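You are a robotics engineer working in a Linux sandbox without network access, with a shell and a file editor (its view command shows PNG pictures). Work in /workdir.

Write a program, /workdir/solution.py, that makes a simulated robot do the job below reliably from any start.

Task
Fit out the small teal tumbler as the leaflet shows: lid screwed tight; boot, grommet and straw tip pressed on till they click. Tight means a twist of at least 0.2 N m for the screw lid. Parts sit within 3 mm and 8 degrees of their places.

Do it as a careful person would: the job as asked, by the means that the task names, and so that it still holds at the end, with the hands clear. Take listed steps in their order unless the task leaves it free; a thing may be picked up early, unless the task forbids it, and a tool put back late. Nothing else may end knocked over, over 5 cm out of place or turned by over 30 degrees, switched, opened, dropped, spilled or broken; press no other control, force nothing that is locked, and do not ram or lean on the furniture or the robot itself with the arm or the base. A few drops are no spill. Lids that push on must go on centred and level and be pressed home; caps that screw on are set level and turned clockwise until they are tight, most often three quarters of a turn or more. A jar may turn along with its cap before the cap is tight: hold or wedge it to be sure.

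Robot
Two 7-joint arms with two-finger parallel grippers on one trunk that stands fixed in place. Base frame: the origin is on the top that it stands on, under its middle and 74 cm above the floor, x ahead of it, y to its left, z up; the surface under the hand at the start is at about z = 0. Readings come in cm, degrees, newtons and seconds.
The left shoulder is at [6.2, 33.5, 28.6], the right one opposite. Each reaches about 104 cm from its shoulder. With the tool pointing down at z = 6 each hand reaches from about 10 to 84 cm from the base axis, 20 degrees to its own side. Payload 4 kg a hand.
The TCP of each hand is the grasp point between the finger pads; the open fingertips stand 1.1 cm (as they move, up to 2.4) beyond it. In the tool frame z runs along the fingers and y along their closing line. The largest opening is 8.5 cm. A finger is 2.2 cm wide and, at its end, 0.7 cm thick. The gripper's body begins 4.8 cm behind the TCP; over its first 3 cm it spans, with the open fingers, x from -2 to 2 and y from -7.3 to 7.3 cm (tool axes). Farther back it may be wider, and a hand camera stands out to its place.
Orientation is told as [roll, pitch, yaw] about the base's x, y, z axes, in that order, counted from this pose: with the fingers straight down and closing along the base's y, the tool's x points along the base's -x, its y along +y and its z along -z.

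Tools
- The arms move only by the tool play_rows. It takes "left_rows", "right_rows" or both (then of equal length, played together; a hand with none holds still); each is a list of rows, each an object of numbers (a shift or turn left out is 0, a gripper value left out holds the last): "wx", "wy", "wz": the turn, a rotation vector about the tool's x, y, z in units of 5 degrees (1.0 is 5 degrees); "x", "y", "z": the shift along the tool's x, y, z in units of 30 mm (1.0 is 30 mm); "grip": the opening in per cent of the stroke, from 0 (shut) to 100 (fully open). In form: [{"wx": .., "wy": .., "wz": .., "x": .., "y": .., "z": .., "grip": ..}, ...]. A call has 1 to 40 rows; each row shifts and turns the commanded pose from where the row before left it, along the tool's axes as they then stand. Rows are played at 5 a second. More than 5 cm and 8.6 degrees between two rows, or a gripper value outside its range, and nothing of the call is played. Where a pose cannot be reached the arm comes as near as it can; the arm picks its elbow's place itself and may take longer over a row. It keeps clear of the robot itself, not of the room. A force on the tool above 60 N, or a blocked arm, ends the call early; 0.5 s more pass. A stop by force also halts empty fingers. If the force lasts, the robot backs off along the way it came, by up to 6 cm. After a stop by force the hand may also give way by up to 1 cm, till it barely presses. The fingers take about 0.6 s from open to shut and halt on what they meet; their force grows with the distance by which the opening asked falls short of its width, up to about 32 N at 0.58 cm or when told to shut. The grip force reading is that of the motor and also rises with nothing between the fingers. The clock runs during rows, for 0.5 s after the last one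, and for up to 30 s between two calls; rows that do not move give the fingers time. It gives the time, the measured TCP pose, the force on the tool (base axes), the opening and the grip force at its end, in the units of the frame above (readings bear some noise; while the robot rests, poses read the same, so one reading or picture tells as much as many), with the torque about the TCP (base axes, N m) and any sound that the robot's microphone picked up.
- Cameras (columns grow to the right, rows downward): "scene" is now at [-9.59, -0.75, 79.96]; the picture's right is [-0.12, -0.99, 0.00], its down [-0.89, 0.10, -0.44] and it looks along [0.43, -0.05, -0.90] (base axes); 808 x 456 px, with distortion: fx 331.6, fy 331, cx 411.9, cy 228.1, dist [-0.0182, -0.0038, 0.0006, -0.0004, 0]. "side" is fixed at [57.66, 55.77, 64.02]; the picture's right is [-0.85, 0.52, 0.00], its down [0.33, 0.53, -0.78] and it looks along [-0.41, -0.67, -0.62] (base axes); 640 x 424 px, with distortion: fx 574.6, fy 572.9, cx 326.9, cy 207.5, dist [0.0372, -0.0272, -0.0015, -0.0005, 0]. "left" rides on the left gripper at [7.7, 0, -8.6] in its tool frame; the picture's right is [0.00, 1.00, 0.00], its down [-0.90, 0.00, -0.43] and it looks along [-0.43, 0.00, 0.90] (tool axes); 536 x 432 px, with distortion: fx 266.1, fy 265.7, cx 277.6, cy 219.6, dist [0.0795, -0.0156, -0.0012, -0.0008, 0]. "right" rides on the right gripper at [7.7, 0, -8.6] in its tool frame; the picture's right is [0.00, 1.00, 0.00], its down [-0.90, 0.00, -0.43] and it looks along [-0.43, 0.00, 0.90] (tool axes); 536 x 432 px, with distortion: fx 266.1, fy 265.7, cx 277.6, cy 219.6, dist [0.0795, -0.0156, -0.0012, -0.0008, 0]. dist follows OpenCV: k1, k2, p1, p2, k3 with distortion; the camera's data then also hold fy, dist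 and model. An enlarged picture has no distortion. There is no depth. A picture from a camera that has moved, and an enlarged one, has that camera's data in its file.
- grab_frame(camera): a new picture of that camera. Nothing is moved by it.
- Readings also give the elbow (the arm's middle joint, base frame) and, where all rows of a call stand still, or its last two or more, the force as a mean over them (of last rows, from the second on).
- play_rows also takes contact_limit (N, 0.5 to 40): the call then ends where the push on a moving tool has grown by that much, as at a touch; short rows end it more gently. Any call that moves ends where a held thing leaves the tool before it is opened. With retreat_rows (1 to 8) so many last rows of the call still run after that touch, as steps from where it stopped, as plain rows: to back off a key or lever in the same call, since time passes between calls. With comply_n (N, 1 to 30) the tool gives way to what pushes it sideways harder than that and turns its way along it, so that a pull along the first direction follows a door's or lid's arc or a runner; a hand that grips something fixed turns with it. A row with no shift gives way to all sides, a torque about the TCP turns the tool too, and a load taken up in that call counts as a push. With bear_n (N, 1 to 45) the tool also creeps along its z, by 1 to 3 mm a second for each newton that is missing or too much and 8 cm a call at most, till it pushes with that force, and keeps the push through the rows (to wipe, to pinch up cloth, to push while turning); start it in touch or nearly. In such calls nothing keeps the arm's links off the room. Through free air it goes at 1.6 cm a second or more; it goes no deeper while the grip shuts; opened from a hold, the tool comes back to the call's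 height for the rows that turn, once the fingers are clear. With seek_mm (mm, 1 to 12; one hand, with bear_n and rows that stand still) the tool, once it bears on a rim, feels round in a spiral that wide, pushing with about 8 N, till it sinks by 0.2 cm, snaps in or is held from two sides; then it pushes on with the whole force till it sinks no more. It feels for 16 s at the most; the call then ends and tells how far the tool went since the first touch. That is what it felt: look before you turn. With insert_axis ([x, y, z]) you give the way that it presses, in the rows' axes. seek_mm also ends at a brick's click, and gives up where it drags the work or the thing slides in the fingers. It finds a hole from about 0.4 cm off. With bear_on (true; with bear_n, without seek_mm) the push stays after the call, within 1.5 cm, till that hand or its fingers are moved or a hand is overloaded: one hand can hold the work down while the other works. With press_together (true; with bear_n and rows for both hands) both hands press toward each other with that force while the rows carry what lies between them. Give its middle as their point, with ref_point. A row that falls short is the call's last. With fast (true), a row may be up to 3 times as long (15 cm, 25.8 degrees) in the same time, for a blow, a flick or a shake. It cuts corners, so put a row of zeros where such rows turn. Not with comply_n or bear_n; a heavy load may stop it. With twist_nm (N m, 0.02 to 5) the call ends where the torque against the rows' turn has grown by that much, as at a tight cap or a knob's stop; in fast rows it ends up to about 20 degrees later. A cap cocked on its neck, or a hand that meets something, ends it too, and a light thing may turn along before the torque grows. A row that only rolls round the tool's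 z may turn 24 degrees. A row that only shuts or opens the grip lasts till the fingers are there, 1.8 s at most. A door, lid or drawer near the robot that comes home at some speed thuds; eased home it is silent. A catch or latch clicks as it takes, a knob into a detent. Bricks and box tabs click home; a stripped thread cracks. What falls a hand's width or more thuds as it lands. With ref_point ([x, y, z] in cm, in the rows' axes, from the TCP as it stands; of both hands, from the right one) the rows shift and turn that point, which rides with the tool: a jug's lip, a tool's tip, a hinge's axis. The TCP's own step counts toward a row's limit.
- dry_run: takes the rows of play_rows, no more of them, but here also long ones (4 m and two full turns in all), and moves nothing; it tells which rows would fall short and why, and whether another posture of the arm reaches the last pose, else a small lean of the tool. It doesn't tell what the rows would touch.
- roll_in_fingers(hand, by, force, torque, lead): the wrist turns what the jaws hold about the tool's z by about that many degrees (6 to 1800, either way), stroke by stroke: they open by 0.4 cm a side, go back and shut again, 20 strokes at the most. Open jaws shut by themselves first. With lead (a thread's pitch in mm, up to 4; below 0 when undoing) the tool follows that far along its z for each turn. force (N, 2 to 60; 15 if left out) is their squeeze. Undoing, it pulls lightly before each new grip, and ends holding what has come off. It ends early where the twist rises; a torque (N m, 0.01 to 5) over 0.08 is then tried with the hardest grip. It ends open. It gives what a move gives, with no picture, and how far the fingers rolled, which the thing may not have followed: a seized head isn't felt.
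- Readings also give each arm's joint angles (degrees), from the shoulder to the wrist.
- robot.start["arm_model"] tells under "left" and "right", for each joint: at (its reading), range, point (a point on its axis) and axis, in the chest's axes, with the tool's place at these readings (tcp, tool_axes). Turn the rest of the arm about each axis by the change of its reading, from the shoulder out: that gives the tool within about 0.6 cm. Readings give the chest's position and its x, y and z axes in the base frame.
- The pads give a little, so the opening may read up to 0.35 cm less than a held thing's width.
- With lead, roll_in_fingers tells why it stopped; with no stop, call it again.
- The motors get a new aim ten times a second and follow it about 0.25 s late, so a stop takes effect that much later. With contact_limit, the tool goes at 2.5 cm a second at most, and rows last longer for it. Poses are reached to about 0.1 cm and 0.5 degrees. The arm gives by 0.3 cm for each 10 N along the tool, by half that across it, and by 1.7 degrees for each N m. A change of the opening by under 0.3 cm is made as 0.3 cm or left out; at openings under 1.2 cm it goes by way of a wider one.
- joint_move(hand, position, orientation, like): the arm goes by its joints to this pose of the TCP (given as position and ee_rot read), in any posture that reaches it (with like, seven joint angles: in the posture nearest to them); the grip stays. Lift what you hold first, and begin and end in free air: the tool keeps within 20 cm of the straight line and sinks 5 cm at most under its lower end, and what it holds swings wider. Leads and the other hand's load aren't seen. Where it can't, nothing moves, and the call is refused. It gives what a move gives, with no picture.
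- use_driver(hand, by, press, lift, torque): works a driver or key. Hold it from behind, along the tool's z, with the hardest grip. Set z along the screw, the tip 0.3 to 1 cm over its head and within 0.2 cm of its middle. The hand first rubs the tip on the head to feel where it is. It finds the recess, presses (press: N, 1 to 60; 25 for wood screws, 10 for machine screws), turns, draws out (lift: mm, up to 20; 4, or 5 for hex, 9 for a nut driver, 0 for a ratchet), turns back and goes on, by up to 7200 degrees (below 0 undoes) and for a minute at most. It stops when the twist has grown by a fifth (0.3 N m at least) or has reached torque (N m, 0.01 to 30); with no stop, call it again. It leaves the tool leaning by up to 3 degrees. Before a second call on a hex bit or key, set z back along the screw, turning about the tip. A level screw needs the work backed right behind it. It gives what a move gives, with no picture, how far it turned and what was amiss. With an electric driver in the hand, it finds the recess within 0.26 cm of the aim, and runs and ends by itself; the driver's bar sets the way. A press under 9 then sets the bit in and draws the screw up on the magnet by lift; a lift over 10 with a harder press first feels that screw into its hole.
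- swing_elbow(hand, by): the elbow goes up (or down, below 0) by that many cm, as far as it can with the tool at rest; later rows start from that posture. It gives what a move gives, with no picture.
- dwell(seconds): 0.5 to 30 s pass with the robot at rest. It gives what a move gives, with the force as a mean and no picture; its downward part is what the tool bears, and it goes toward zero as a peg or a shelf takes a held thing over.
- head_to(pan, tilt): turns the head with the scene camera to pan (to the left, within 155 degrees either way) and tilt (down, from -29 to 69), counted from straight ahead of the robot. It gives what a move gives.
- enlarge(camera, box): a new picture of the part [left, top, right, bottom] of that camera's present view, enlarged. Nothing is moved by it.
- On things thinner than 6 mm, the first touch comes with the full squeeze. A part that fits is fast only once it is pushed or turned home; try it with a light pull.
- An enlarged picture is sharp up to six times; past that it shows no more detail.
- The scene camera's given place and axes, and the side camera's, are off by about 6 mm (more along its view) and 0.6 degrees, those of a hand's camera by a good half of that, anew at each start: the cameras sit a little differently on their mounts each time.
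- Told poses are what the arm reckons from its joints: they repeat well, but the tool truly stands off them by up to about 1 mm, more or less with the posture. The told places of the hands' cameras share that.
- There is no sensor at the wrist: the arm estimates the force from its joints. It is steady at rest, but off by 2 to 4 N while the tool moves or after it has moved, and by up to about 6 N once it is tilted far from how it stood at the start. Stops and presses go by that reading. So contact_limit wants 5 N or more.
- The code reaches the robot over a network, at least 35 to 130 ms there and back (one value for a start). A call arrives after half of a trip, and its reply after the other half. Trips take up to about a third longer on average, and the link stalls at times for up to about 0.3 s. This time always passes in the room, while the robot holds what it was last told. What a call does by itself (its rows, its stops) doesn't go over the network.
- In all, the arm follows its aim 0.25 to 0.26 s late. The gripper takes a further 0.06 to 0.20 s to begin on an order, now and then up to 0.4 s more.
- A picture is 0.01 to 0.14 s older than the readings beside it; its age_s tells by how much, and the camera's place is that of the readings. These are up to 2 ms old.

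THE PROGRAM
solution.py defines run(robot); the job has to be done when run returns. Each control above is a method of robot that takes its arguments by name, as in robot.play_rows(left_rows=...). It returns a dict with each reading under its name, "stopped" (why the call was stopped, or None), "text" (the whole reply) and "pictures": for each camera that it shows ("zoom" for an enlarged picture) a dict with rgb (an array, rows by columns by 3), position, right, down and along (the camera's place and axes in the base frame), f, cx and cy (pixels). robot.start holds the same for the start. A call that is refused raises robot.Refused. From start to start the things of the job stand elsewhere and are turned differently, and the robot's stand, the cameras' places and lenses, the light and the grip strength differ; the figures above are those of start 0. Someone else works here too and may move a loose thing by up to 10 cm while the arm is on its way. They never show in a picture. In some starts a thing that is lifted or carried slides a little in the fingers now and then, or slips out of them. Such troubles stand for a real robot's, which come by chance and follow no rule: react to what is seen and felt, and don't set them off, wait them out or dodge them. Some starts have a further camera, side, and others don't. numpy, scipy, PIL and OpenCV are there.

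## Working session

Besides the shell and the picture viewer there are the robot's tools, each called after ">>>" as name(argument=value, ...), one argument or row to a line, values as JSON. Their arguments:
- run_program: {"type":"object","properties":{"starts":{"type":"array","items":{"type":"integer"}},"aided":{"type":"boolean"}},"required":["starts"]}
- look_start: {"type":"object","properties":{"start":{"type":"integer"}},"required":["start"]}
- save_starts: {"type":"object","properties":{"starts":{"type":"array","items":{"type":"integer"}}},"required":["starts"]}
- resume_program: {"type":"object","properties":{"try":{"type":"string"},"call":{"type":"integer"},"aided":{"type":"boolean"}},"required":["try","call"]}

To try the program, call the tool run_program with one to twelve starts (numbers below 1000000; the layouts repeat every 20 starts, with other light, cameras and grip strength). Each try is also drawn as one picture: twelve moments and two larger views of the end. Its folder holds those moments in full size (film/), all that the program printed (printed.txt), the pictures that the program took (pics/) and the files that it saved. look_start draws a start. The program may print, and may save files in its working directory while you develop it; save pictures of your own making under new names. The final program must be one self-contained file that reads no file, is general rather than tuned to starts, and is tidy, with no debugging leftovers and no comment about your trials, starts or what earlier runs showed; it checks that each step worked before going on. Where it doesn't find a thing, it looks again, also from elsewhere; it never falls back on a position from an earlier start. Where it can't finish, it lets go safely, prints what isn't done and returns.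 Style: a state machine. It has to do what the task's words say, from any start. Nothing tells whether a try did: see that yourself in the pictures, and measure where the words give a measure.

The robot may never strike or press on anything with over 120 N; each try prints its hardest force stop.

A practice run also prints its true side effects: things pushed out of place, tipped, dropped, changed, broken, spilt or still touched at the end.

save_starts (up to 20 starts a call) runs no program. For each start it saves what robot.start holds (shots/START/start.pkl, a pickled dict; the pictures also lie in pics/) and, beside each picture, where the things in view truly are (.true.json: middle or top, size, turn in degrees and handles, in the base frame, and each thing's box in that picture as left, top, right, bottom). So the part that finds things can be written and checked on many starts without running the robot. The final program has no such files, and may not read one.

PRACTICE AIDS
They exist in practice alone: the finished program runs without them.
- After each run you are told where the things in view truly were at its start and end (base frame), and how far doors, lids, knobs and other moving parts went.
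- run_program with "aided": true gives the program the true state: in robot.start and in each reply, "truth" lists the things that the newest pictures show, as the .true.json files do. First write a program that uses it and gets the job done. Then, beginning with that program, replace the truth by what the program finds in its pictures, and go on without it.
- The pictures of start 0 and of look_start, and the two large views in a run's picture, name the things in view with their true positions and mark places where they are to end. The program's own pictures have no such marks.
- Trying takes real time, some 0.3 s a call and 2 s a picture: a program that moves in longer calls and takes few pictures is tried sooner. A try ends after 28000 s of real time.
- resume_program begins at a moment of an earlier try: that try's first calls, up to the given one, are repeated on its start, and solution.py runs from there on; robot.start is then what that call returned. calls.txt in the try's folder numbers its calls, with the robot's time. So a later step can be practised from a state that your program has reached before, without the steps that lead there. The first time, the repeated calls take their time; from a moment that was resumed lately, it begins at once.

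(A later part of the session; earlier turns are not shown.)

```bash
cd /workdir; cat src/60_plans.py
```

```text
# --------------------------------------------------------------------------- planning

SPINS = np.arange(0., 360., 15.)
HANDLE_HEADING = 235.       # toward the robot, where it keeps out of a steadying hand's way
HOVER = 4.5                 # the height from which a part is lined up
REGRIP_COST = 12.           # of putting a part down to take it anew
STROKE_ANGLE = 240.         # of one turn of the wrist on the lid


def tightness(gap, least, wanted):
    """A cost that grows as a gap shrinks from wanted to least, and forbids less."""
    return np.where(gap < least, np.inf, 3 * np.maximum(0, (wanted - gap) / (wanted - least)) ** 2)


def best_way(arm, runs, costs, solids, travel=1 / 300):
    """The cheapest of some runs of tool poses: its index, first joints and cost."""
    index = np.flatnonzero(np.isfinite(costs))
    if not len(index):
        return None, None, np.inf
    joints, cost = arm.postures(runs[index], solids)
    cost = cost + costs[index] + travel * np.abs(joints - arm.joints).max(1)
    best = np.argmin(cost)
    return index[best], joints[best], cost[best]


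def plan_look(room, arms, point, heights, part=None):
    """The arm, joints and tool pose for a look down on a point, with the part in plain view."""
    solids = room.solids()
    leans = np.concatenate([np.eye(4)[None], turn('z', SPINS[::3]) @ turn('y', 25)])
    tools = shift(*point) @ pairs(pairs(leans, shift(z=heights)), turn('z', SPINS[::2])) @ HANG
    costs = tightness(gap_to_solids(place_balls(tools, hand_balls(STROKE)), solids + room.trunk()), 1.5, 4.)
    costs += between(tools[:, :3, 2], -UP) / 15 + norm(tools[:, :3, 3] - point, axis=1) / 4
    if part:
        marks = carry(part.pose, part.hull[::len(part.hull) // 25])
        sights = (tools @ arms[0].mount)[:, None, :3, 3] - marks
        rays = marks + np.geomspace(0.04, 0.9, 12)[:, None, None, None] * sights
        hidden = np.any([solid.distance(rays) < 0 for solid in room.solids([part])], (0, 1))
        plain = in_sight(carry(inv(tools), marks).reshape(-1, 3), arms[0].mount[:3, 3], finger_blocks(STROKE))
        costs += 12 * (hidden | ~plain.reshape(hidden.shape)).mean(1)
        if part.name == 'straw' and part is not room.placed:        # seen end-on, it shows neither height nor lean
            costs += 6 * np.maximum(0, 1 - np.abs(wrap(between(sights.mean(1), part.pose[:3, 2]), 180.)) / 30)
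    ways = [(arm, *best_way(arm, tools[:, None], costs, solids)) for arm in arms]
    arm, index, joints, cost = min(ways, key=lambda way: way[3])
    if not np.isfinite(cost):
        raise Trouble('no hand can look there')
    return arm, joints, tools[index]


def headings(room, part):
    """The turns about the vertical at which the part may go on, and their costs."""
    if part.name == 'handle':
        return SPINS, (wrap(SPINS - HANDLE_HEADING) / 45) ** 2
    if part.name == 'daisy':
        return azimuth(room.named['handle'].pose[:3, 0]) + SPINS[::4], np.zeros(6)
    return SPINS, np.zeros(len(SPINS))


def socket(room, part):
    """The pose of the part's place, and the height above it at which the part enters."""
    if part.name == 'boot':
        return shift(*room.free_spot(4.5, [part])), 0.5
    place = shift(*room.named['boot'].pose[:3, 3]) @ shift(z=part.seat)
    return place, max(other.heights(other.pose).max() for other in room.fitted()) - place[2, 3]


def plan_place(room, arm, part, grasp, hold, place, entry):
    """How an arm that holds the part so can put it on: hovering pose, joints and cost."""
    solids = room.solids(room.fitted() + [part])
    spins, costs = headings(room, part)
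    seated = place @ turn('z', spins)
    runs = shift(z=[entry + HOVER, 0.]) @ (seated @ inv(hold))[:, None]
    gap = gap_to_solids(place_balls(runs, hand_balls(grasp.opening)), solids + room.trunk()).min(1)
    if part.name == 'handle':
        gap = np.minimum(gap, gap_to_solids(place_balls(seated, part.balls), solids))
    index, joints, cost = best_way(arm, runs, costs + tightness(gap, 0.3, 2.), solids)
    return (None, None, cost) if index is None else (runs[index, 0], joints, cost)


def ways_to_take(room, arms, part):
    """Every free way to take the part where it lies, cheapest first."""
    neighbours = room.stack() if room.placed else [part]
    cup = [solid for other in room.stack() if other is not part for solid in other.solids()]
    if part.name == 'handle' and part.in_holder():
        neighbours.append(room.post)
    solids = room.solids(neighbours)
    near = [solid for solid in solids + room.trunk() if solid.distance(part.middle()) < 40]
    surface = np.column_stack([part.hull, np.zeros(len(part.hull))])[::len(part.hull) // 150 + 1]
    ways = []
    for pose in (part.pose @ flip for flip in part.ways_up()):
        for grasp in part.grasps:
            lean = between((pose @ grasp.tools)[:, :3, 2], -UP)
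            index = np.flatnonzero(lean < 62)
            if not len(index):
                continue
            grips, wide = grasp.tools[index], hand_balls(grasp.opening)
            back = fingertip(grasp.opening) + 1.5 - carry(inv(grips), surface[:, :3])[..., 2].min(1)
            runs = (pose @ grips)[:, None] @ shift(z=-np.outer(back, [1, .5, .2, 0]))
            gap = np.minimum(gap_to_solids(place_balls(runs, wide), near).min(1),
                             gap_to_solids(place_balls(runs[:, -1], hand_balls(grasp.width)), near))
            costs = grasp.costs[index] + 6 * ~grasp.fits[index] + (lean[index] / 30) ** 2 + tightness(gap, 0.05, 1.)
            if cup:
                wanted = 0.1 if room.placed else 1.5
                costs += 8 * np.maximum(0, wanted - gap_to_solids(place_balls(runs, wide), cup).min(1))
            costs[gap_to_balls(place_balls(grips, wide), surface) < 0.1] = np.inf
            free = np.flatnonzero(np.isfinite(costs))
            for arm in arms if len(free) else ():
                joints, cost = arm.postures(runs[free][:, ::3], solids)
                cost = cost + costs[free] + np.abs(joints - arm.joints).max(1) / 300
                ways += [SimpleNamespace(arm=arm, grasp=grasp, pose=pose, grip=grips[k], fits=grasp.fits[index[k]],
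                                         start=runs[k, 0], joints=q, cost=c)
                         for k, q, c in zip(free, joints, cost) if c < 40]
    return sorted(ways, key=lambda way: way.cost)


def plan_pick(room, arms, part, doubts):
    """The best way to take the part so that it can go on, at once or by a change of hands.

    doubts lists the ways that have failed."""
    place, entry = socket(room, part)
    best, least = None, np.inf
    for way in ways_to_take(room, arms, part)[:120]:
        if way.cost >= least - 0.3:
            break
        hold = inv(way.grip)
        cost = way.cost + 3 * sum(norm(way.start - other.start) < 1.5 for other in doubts)
        if way.fits:
            cost += min(plan_place(room, way.arm, part, way.grasp, hold, place, entry)[2], REGRIP_COST + 6)
        elif best is None or best.fits or cost + 1 < best.cost:
            takes = ways_to_take_over(room, way.arm, part, way.grasp, hold)
            cost += min([take.cost for take in takes] + [REGRIP_COST])
        else:
            continue
        if cost < least:
            best, least = way, cost
    return best


def ways_to_take_over(room, giver, part, held_by, hold):
    """The grasps by which the other hand can take the part from the giver and put it on."""
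    place, entry = socket(room, part)
    hands = [place_balls(inv(hold), hand_balls(opening)) for opening in (held_by.width, held_by.opening)]
    ways = []
    for flip in part.ways_up():
        for grasp in (grasp for grasp in part.grasps if grasp.fits.any()):
            grips = grasp.tools[grasp.fits]
            runs = (flip @ grips)[:, None] @ shift(z=[-3., -1.5, 0.])
            shut = place_balls(flip @ grips, hand_balls(grasp.width))
            gap = np.min([gap_to_balls(place_balls(runs, hand_balls(grasp.opening)), hands[0]).min(1),
                          gap_to_balls(shut, hands[0]), gap_to_balls(shut, hands[1])], 0)
            costs = grasp.costs[grasp.fits] + tightness(gap, 0.05, 0.8)
            ways += [SimpleNamespace(grasp=grasp, flip=flip, grip=grip, cost=cost)
                     for grip, cost in zip(grips, costs) if np.isfinite(cost)]
    ways = sorted(ways, key=lambda way: way.cost)[:12]
    for way in ways:
        way.cost += plan_place(room, giver.other, part, way.grasp, inv(way.grip), place, entry)[2]
    return sorted((way for way in ways if np.isfinite(way.cost)), key=lambda way: way.cost)


def plan_meeting(room, giver, standoff):
    """Where two hands can meet over the table, and how the second one takes the part."""
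    taker, part, solids = giver.other, giver.part, room.solids()
    chance = np.random.default_rng(2)
    poses = shift(*chance.uniform((27, -12, 14), (40, 12, 32), (5000, 3)).T)
    poses[:, :3, :3] = Rotation.from_quat(chance.normal(size=(5000, 4))).as_matrix()
    poses = poses @ shift(*-part.centre)
    plans = []
    for way in ways_to_take_over(room, giver, part, giver.grasp, giver.hold)[:6]:
        runs = {giver: poses[:, None] @ inv(giver.hold) @ shift(z=[0., -6.]),
                taker: poses[:, None] @ way.flip @ way.grip @ shift(z=[-standoff, 0.])}
        likely = np.flatnonzero(np.all([(run[:, 0, 2, 2] < 0.2) & (run[:, 0, 1, 2] * SIDES[arm.side] < 0.1)
                                        for arm, run in runs.items()], 0))
        cost = way.cost + poses[likely, 2, 3] / 15 + between(runs[taker][likely, 0, :3, 2], -UP) / 60
        joints = {}
        for arm, run in runs.items():
            joints[arm], more = arm.postures(run[likely], solids)
            cost = cost + more + np.abs(joints[arm] - arm.joints).max(1) / 300
        for k in np.argsort(cost)[:20]:
            hands = [place_balls(runs[arm][likely[k]], arm.tool_balls(None if arm is giver else STROKE)) for arm in runs]
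            links = [link_balls(arm.side, joints[arm][k]) for arm in runs]
            gap = min(*(gap_to_solids(hand, solids + room.trunk()).min() for hand in hands),
                      gap_to_balls(*links) - 2, *(gap_to_balls(hands[i], links[1 - i]).min() - 2 for i in (0, 1)))
            plans.append(SimpleNamespace(way=way, cost=cost[k] + tightness(gap, 2., 5.),
                                         poses={arm: runs[arm][likely[k], 0] for arm in runs},
                                         joints={arm: joints[arm][k] for arm in runs}))
    plan = min(plans, key=lambda plan: plan.cost, default=None)
    return plan if plan and np.isfinite(plan.cost) else None


def plan_lay(room, arm):
    """How the held part can be put down at a free place, as upright as it will rest: joints and tool poses."""
    part, solids = arm.part, room.solids()
    tools = pairs(turn('z', SPINS), turn('y', np.arange(-60., 61., 6.))) @ HANG
    held = carry(tools @ arm.hold, part.hull[::len(part.hull) // 300 + 1])
    hands = place_balls(tools, hand_balls(arm.grasp.opening))
    bottom = held[..., 2].min(1)
    lowest = np.minimum(bottom, np.min(hands[..., 2] - hands[..., 3], 1) - 0.15)
    tilt = between((tools @ arm.hold)[:, :3, 2], UP)
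    unrest = np.min([np.abs(tilt - abs(rest)) for rest, _ in part.rests], 0)
    costs = 6 * (bottom - lowest) + unrest / 5 + tilt / 20 + between(tools[:, :3, 2], -UP) / 40
    spot = room.free_spot(min(part.radius, 6.) + 5, [], (30., 10. * SIDES[arm.side]))
    tools = shift(*(spot - np.column_stack([held[..., :2].mean(1), lowest])).T) @ tools
    runs = shift(z=[4., -0.2]) @ tools[:, None]
    gap = gap_to_solids(place_balls(shift(z=2.) @ tools, arm.tool_balls()), solids + room.trunk())
    index, joints, _ = best_way(arm, runs, costs + tightness(gap, 0.5, 2.), solids)
    if index is None:
        raise Trouble('there is no place to put it down')
    return joints, runs[index]


def lid_grips(room, sweep):
    """Runs of tool poses that come down on the lid and turn it clockwise, and their gaps."""
    lid = room.named['lid']
    grips = shift(*lid.pose[:3, 3]) @ turn('z', SPINS) @ shift(z=0.6 + fingertip(lid.grasps[0].width)) @ HANG
    runs = grips[:, None] @ np.concatenate([shift(z=[-3.5]), turn('z', np.linspace(0, sweep, int(sweep / 40) + 2))])
    solids = room.solids(room.fitted() + [lid]) + room.trunk()
    return runs, gap_to_solids(place_balls(runs, hand_balls(lid.grasps[0].opening)), solids).min(1)


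def plan_turn(room, arms, sweep):
    """The arm, joints and tool pose from which the lid can be turned that far."""
    runs, gap = lid_grips(room, sweep)
    solids = room.solids(room.fitted())
    ways = [(arm, *best_way(arm, runs, tightness(gap, 0.5, 2.), solids)) for arm in arms]
    arm, index, joints, cost = min(ways, key=lambda way: way[3])
    return (arm, joints, runs[index, 0]) if np.isfinite(cost) else None


def plan_tightening(room, arms, sweep):
    """One hand round the tumbler's body and the other on its lid, clear of each other."""
    lid, handle = room.named['lid'], room.named['handle']
    solids = room.solids(room.fitted() + [lid])
    clasps = pairs(pairs(shift(z=[5.5, 7., 8.5]), turn('z', np.arange(-110., 111., 10.))), turn('y', [55., 62., 70., 80.]))
    clasps = shift(*room.named['boot'].pose[:3, 3]) @ pairs(clasps, turn('z', [0., 180.])) @ HANG @ shift(z=-0.9)
    clasps = clasps[:, None] @ shift(z=[-7., -3.5, 0.])
    hands = place_balls(clasps, hand_balls(7.8))
    costs = tightness(gap_to_solids(hands, solids + room.trunk() + handle.solids()[1:]).min(1), 0.6, 2.5)
    costs += tightness(gap_to_solids(hands[:, -1], [solid for part in (room.named['boot'], handle, lid)
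                                                    for solid in part.solids()]), 0.3, 1.)
    free = np.flatnonzero(np.isfinite(costs))
    twists, gap = lid_grips(room, sweep)
    turning = place_balls(twists, hand_balls(lid.grasps[0].opening))
    plans = []
    for holder in arms if len(free) else ():
        joints, cost = holder.postures(clasps[free], solids)
        twist_joints, twist_cost = holder.other.postures(twists, solids)
        links = link_balls(holder.other.side, twist_joints)
        for k in np.argsort(cost + costs[free])[:25]:
            body = np.concatenate([hands[free[k], -1], link_balls(holder.side, joints[k])])
            between_arms = np.minimum(gap_to_balls(turning, body).min(1), gap_to_balls(links, body) - 2)
            total = cost[k] + costs[free[k]] + twist_cost + tightness(gap, 0.5, 2.) + tightness(between_arms, 0.8, 3.)
            j = np.argmin(total)
            plans.append(SimpleNamespace(holder=holder, clasp=clasps[free[k]], clasp_joints=joints[k],
                                         twist=twists[j], twist_joints=twist_joints[j], cost=total[j]))
    plan = min(plans, key=lambda plan: plan.cost, default=None)
    return plan if plan and np.isfinite(plan.cost) else None
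```

```bash
cd /workdir; sed -n 1,330p src/70_job.py
```

```text
# --------------------------------------------------------------------------- the job

State = enum.Enum('State', 'PREPARE SURVEY SEARCH NEXT INSPECT PICK HAND_OVER LINE_UP INSERT PRESS '
                           'STRAIGHTEN RUN_DOWN TIGHTEN CHECK STRIP LAY_DOWN RECOVER FINISH GIVE_UP END')
HEAD_PANS = (0, 0, 12, -12)
SEARCH_SPOTS = [(24, 0), (24, 22), (24, -22), (42, 0), (42, 24), (42, -24), (28, 42), (28, -42), (14, 14), (14, -14)]
PATIENCE = 12               # troubles with one part before the job is given up
LID_START = 0.45            # how far above its place the lid sits on the thread's start
PECKS = [(0, 0), (.14, 0), (-.14, 0), (0, .14), (0, -.14)]      # tried in turn where a part catches
TWISTS = (0.3, 0.45)        # N m, with a margin over the 0.2 that the lid needs


class Job:
    """The state machine. Each state is a method that returns the next state."""

    def __init__(self, robot):
        self.link, self.room = Link(robot), Room()
        self.arms = [Arm(self.link, side, self.room) for side in SIDES]
        self.arms[0].other, self.arms[1].other = self.arms[::-1]
        self.state = State.PREPARE
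        self.scene_error = np.eye(4)        # how the scene camera truly sits
        self.part = self.room.parts[0]      # the part in work ...
        self.arm = self.arms[0]             # ... and the arm that works on it
        self.place = np.eye(4)              # where the lined-up part is to go
        self.entry = 0.                     # how far above that it enters, and ...
        self.mouth = np.zeros(2)            # ... how far aside
        self.catches = self.pinches = 0
        self.stripping = False              # do parts have to come off, as the straw stands on its head?
        self.unsure = False                 # has one look shown a fault that a second has to confirm?
        self.clicks = 0                     # clicks heard before this part came near its place
        self.tight = False
        self.troubles = 0
        self.doubts = []

    def run(self):
        while self.state is not State.END:
            for arm in self.arms:
                arm.whim = min(self.troubles, 4.)
            try:
                self.state = getattr(self, self.state.name.lower())()
            except (Trouble, ValueError) as trouble:
                self.complain(trouble)
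                self.state = State.RECOVER
            if self.troubles > PATIENCE and self.state not in (State.FINISH, State.END):
                self.state = State.GIVE_UP
        left = [part.name for part in self.room.parts if not part.fitted]
        print('Not done: ' + ', '.join(left) if left else 'The tumbler is fitted out.')

    def complain(self, trouble):
        print(f'{self.part.name}: {trouble}')
        self.troubles += 1

    # ---- getting to know the table

    def prepare(self):
        for arm in self.arms:
            arm.rest()
        for arm in self.arms:
            arm.calibrate()
        return State.SURVEY

    def survey(self):
        """Finds what is missing with the scene camera."""
        room = self.room
        for arm in self.arms:
            arm.rest()
        self.link.call('head_to', pan=HEAD_PANS[self.troubles % len(HEAD_PANS)], tilt=64)
        scene = Camera(self.link, 'scene')
        scene.error = self.scene_error
        whole = scene.look(scene.first_place, [(10, 55, 0), (10, -55, 0), (80, 0, 32)], 6.)
        if not room.fixtures_stand(whole):
            room.find_fixtures(whole)
        scene.error = self.scene_error = inv(scene.first_place) @ whole.camera
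        half = np.array([(10, 21, 2), (29, -9, 2), (29, 51, 2), (43, 21, 19)])
        views = [scene.look(scene.first_place, half * (1, sign, 1), 6.) for sign in SIDES.values()]
        boot = room.named['boot']
        if room.fitted() and not room.find_cup(views):
            if room.stack() != [boot]:
                raise Trouble('the tumbler is not seen standing')
            boot.fitted = False
        if room.stack() == [boot]:
            boot.fitted = self.boot_is_ready(slack=1.5)
        taken = room.stack() + [arm.part for arm in self.arms] + [part for part in room.mistakes if part.pose is None]
        room.survey(views, [part for part in room.parts if part not in taken])
        return State.NEXT

    def lost(self):
        """The parts that have to be found now: the one in work, and tall ones that an arm might hit."""
        held = [arm.part for arm in self.arms]
        return [part for part in self.room.parts
                if part.pose is None and part not in held and (part is self.part or part.top > 10)]

    def search(self):
        """Looks for a lost part from above, all over the table, with the hand cameras."""
        room, part = self.room, self.lost()[0]
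        for x, y in sorted(SEARCH_SPOTS, key=lambda spot: norm(spot - part.foot[:2])):
            arm = self.look_down(np.array([x, y, 0.]), (21., 25., 30.))
            fit = room.look_for(part, [arm.look(around(np.array([x, y, 0.]), 14.))], part.rests)
            if fit and fit.merit > 0.45:
                room.note(part, room.settled(part, fit))
                return State.NEXT
        room.mistakes.clear()
        if part is self.part:
            self.suspect_on_cup()
        raise Trouble(f'the {part.name} is nowhere to be seen')

    def suspect_on_cup(self):
        """Has the part in work looked for on the tumbler, where it may have dropped."""
        if self.room.fitted():
            self.place, self.entry = socket(self.room, self.part)
            self.part.pose, self.room.placed = self.place.copy(), self.part

    def look_down(self, point, heights, part=None):
        arm, joints, tool = plan_look(self.room, self.arms, point, heights, part)
        arm.other.rest()
        arm.travel(joints, tool)
        arm.grip(STROKE)
        return arm

    def next(self):
        left = [part for part in self.room.parts if not part.fitted]
        if not left:
            return State.FINISH
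        if left[0] is not self.part:
            self.part, self.doubts = left[0], []
            self.troubles = self.catches = self.pinches = 0
        laden = [arm for arm in self.arms if arm.part]
        if laden:
            self.arm = laden[0]
            return State.LINE_UP if self.arm.part is self.part and not self.stripping else State.LAY_DOWN
        if self.stripping:
            return State.STRIP
        if self.room.placed:
            return State.CHECK
        return State.SEARCH if self.lost() else State.INSPECT

    def inspect(self):
        """Measures from above how the part lies."""
        room, part = self.room, self.part
        middle = part.middle()
        self.arm = arm = self.look_down(np.r_[middle[:2], part.heights(part.pose).max()], (7.5, 11., 16.), part)
        wide = arm.look(around(middle, part.radius + 7))
        room.review(wide, middle, [part])
        for reach in (2. + part.radius / 2, 13.):
            fit = room.look_for(part, [wide], part.rests, (middle, reach), count=8)
            if fit and fit.merit > 0.3 and part.radius < 2.5:
                spot = part.middle(fit.pose)
                fit = room.look_for(part, [arm.look(around(spot, 3.), 6.)], part.rests, (spot, 2.), count=10)
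            if fit and fit.merit > 0.42:
                break
        else:
            room.mistakes.setdefault(part, []).append(middle)
            part.pose = None
            raise Trouble('it is not where it was seen')
        room.note(part, room.settled(part, fit))
        if norm(part.middle() - middle) > 3:
            self.complain('it lies elsewhere')
            return State.INSPECT
        if part.name == 'boot' and self.boot_is_ready():
            part.pose, part.fitted = upright(part.pose, 0.), True
            return State.NEXT
        return State.PICK

    def boot_is_ready(self, slack=0.5):
        """Does the boot stand on the table, with room to work all round?"""
        boot = self.room.named['boot']
        x, y, z = spot = boot.pose[:3, 3]
        if between(boot.pose[:3, 2], UP) > 5 or abs(z) > 0.5:
            return False
        here, best = self.room.crowding(np.array([spot, socket(self.room, boot)[0][:3, 3]]), 3., [boot])
        return 15 < x < 42 and abs(y) < 31 and here < best + slack

    # ---- taking a part

    def pick(self):
        room, part = self.room, self.part
        way = plan_pick(room, self.arms, part, self.doubts)
        if way is None:
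            raise Trouble('no hand can take it')
        self.doubts.append(way)
        self.arm = arm = way.arm
        arm.other.rest()
        arm.grip(way.grasp.opening)
        arm.travel(way.joints, way.start)
        view = arm.look(around(carry(way.pose, part.hull), 1.))
        slack = (.3, .3, .2, 3., 3., 3.) if room.placed else at_rest(way.pose, .3)
        fit = refit(part, way.pose, [view], slack, room.screens([part]), 2000, 0.3)
        if fit.merit < 0.4:
            raise Trouble('it has moved')
        tool = fit.pose @ way.grip
        part.pose = fit.pose
        arm.move(tool @ shift(z=-norm(way.start[:3, 3] - tool[:3, 3])))
        arm.move(tool, step=0.5, contact_limit=7)
        arm.take(part, way.grasp, inv(arm.pose) @ fit.pose)
        lift = (self.entry + 3) * UP if room.placed else self.way_out(arm)
        part.pose = room.placed = None
        arm.move(shift(*lift) @ arm.aim, step=0.5, contact_limit=15)
        if not arm.holds():
            raise Trouble('it slipped out of the fingers')
        return State.NEXT if way.fits or self.stripping else State.HAND_OVER

    def way_out(self, arm):
        """The lift that keeps the part and the hand farthest from their neighbours."""
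        lifts = np.concatenate([[4 * UP], spin(np.tile([1.5, 4.], (8, 1)), np.arange(8) * np.pi / 4)])
        if arm.part.in_holder():
            return lifts[0]
        steps = shift(*np.moveaxis(lifts[:, None] * np.array([.3, .6, 1.])[:, None], -1, 0))
        gaps = gap_to_solids(place_balls(steps @ arm.pose, arm.tool_balls()), self.room.solids([arm.part]))
        return lifts[np.argmax(np.minimum(gaps, 1.).mean(1) + 0.1 * (lifts[:, 0] ** 2 + lifts[:, 1] ** 2 == 0))]

    def hand_over(self):
        """The other hand takes the part by its top."""
        giver, taker, part = self.arm, self.arm.other, self.part
        giver.see_hold(giver.look(giver.load_points()))
        plan = plan_meeting(self.room, giver, 5.)
        if plan is None:
            return State.LAY_DOWN
        giver.travel(plan.joints[giver], plan.poses[giver])
        taker.grip(plan.way.grasp.opening)
        taker.travel(plan.joints[taker], plan.poses[taker])
        if not giver.holds():
            raise Trouble('it slipped out of the fingers')
        giver.see_hold(taker.look(giver.load_points()), (.25, .25, .25))
        pose = giver.pose @ giver.hold @ plan.way.flip
        taker.move(pose @ plan.way.grip @ shift(z=-3))
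        taker.move(pose @ plan.way.grip, step=0.5, contact_limit=8)
        taker.take(part, plan.way.grasp, inv(taker.pose) @ pose)
        self.arm = taker
        giver.let_go()
        giver.back_off(6)
        return State.LINE_UP

    # ---- putting it on

    def line_up(self):
        """Brings the part over its place, and corrects for what the camera shows."""
        room, arm, part = self.room, self.arm, self.part
        arm.other.rest()
        self.place, self.entry = socket(room, part)
        hover, joints, cost = plan_place(room, arm, part, arm.grasp, arm.hold, self.place, self.entry)
        if not np.isfinite(cost) or between(arm.hold[:3, 2], -UP) > 40:
            return State.HAND_OVER
        self.place = self.place @ turn('z', azimuth((hover @ arm.hold)[:3, 0]))
        self.clicks = self.link.clicks
        arm.travel(joints, hover)
        self.mouth = np.zeros(2)
        for gap in (HOVER, 1.2):
            arm.move(self.tool_over(self.entry + gap))
            if not arm.holds():
                raise Trouble('it slipped out of the fingers')
            mouth = around(self.place[:3, 3] + (self.entry - 0.5) * UP, 3.8)
            whole = gap == HOVER or part.top < 5
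            view = arm.look(np.r_[mouth, arm.load_points()] if whole else mouth, 5.)
            if whole:
                arm.see_hold(view)
            if room.fitted():
                self.see_place(view, arm.load(), 0.6 if gap == HOVER else 0.15)
        return State.INSERT

    def tool_over(self, height):
        """The tool's pose that holds the part level at that height over its place."""
        hold = self.arm.hold
        aside = self.mouth * np.clip(height - self.entry + 2, 0, 1)
        return shift(*aside, height) @ self.place @ inv(levelled(hold, hold[:3, 3], 1.5))

    def see_cup(self, view, screens, slack):
        """Corrects the tumbler's place by a hand camera's view."""
        self.room.move_cup(self.room.cup_shift(view, screens, slack))
        self.place[:2, 3] = self.room.named['boot'].pose[:2, 3]

    def see_lean(self, view, parts, screens):
        """Measures how the straw, with the tip if that is among the parts, leans. Tells whether it is there."""
        axes = shift(*self.room.named['grommet'].middle())
        fit = Fit(figures(parts), np.eye(4), [view], axes,
                  (.02, .02, .01, 3., 3., 0.), screens + self.room.screens(parts)).search().polish()
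        for part in parts if fit.score > 0.5 else ():
            part.pose = fit.pose @ part.pose
        return fit.score > 0.3 or fit.shown < 0.2

    def see_place(self, view, screens, slack):
        self.see_cup(view, screens, slack)
        straw = self.room.named['straw']
        if straw.fitted:
            if not self.see_lean(view, [straw], screens):
                raise Trouble('the straw is not where it was')
            self.mouth = carry(straw.pose, straw.top * UP[None])[0, :2] - self.place[:2, 3]

    def height(self):
        """How far the held part is above its place."""
        return (self.arm.pose @ self.arm.hold)[2, 3] - self.place[2, 3]

    def clicked(self):
        return self.link.clicks > self.clicks

    def insert(self):
        """Lowers the part till it bears, and presses a push fit home."""
        arm, part = self.arm, self.part
        first_touch = LID_START if part.name == 'lid' else 0.5 if part.click is not None else 0.
        peck = shift(*arm.aim[:2, :2] @ PECKS[self.catches % len(PECKS)])
        aside = peck @ arm.poise(peck @ self.tool_over(self.entry + 0.4 + part.slant / 20), arm.hold[:3, 3])
        if part.slant:
            self.hook_over(aside)
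        for height, step in ((self.entry - 1., 0.2), (first_touch + 0.7, 0.5), (-0.5, 0.2)):
            if not 0 <= height < 0.6 and height < self.height() and arm.feel(aside @ self.tool_over(height), step):
                break
        if not arm.holds():
            raise Trouble('it slipped out of the fingers')
        if self.height() < first_touch + 0.35 and part.click is not None:
            self.push(arm, 24.)
        if not self.clicked() and self.height() > (first_touch + 0.35 if part.click is None else 0.3):
            self.catches += 1
            self.complain('it catches on the way in')
            arm.glide(aside @ self.tool_over(self.entry + 2), step=1.)
            return State.LINE_UP
        part.pose = shift(*self.mouth * (part.name == 'tip'), first_touch * (not self.clicked())) @ self.place
        self.room.placed = part if part.name != 'boot' else None
        arm.let_go()
        arm.glide(shift(z=max(4., self.entry + 2) if part.top < 10 else 4.) @ arm.aim, step=1.)
        self.troubles += not self.room.placed
        return State.CHECK if self.room.placed else State.INSPECT

    def hook_over(self, aside):
        """Brings a ring down over the neck with one side low, so that it cannot catch on the rim."""
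        for height, ahead in ((0.8, 0.25), (0.05, 0.25), (0., -0.12), (-0.55, -0.12)):
            tool = aside @ self.tool_over(self.entry + height)
            ring = frame((tool @ self.arm.hold)[:3, 3], UP, tool[:3, 0])
            if self.arm.feel(ring @ shift(ahead) @ turn('y', self.part.slant) @ inv(ring) @ tool, 0.25):
                return

    def push(self, arm, most):
```

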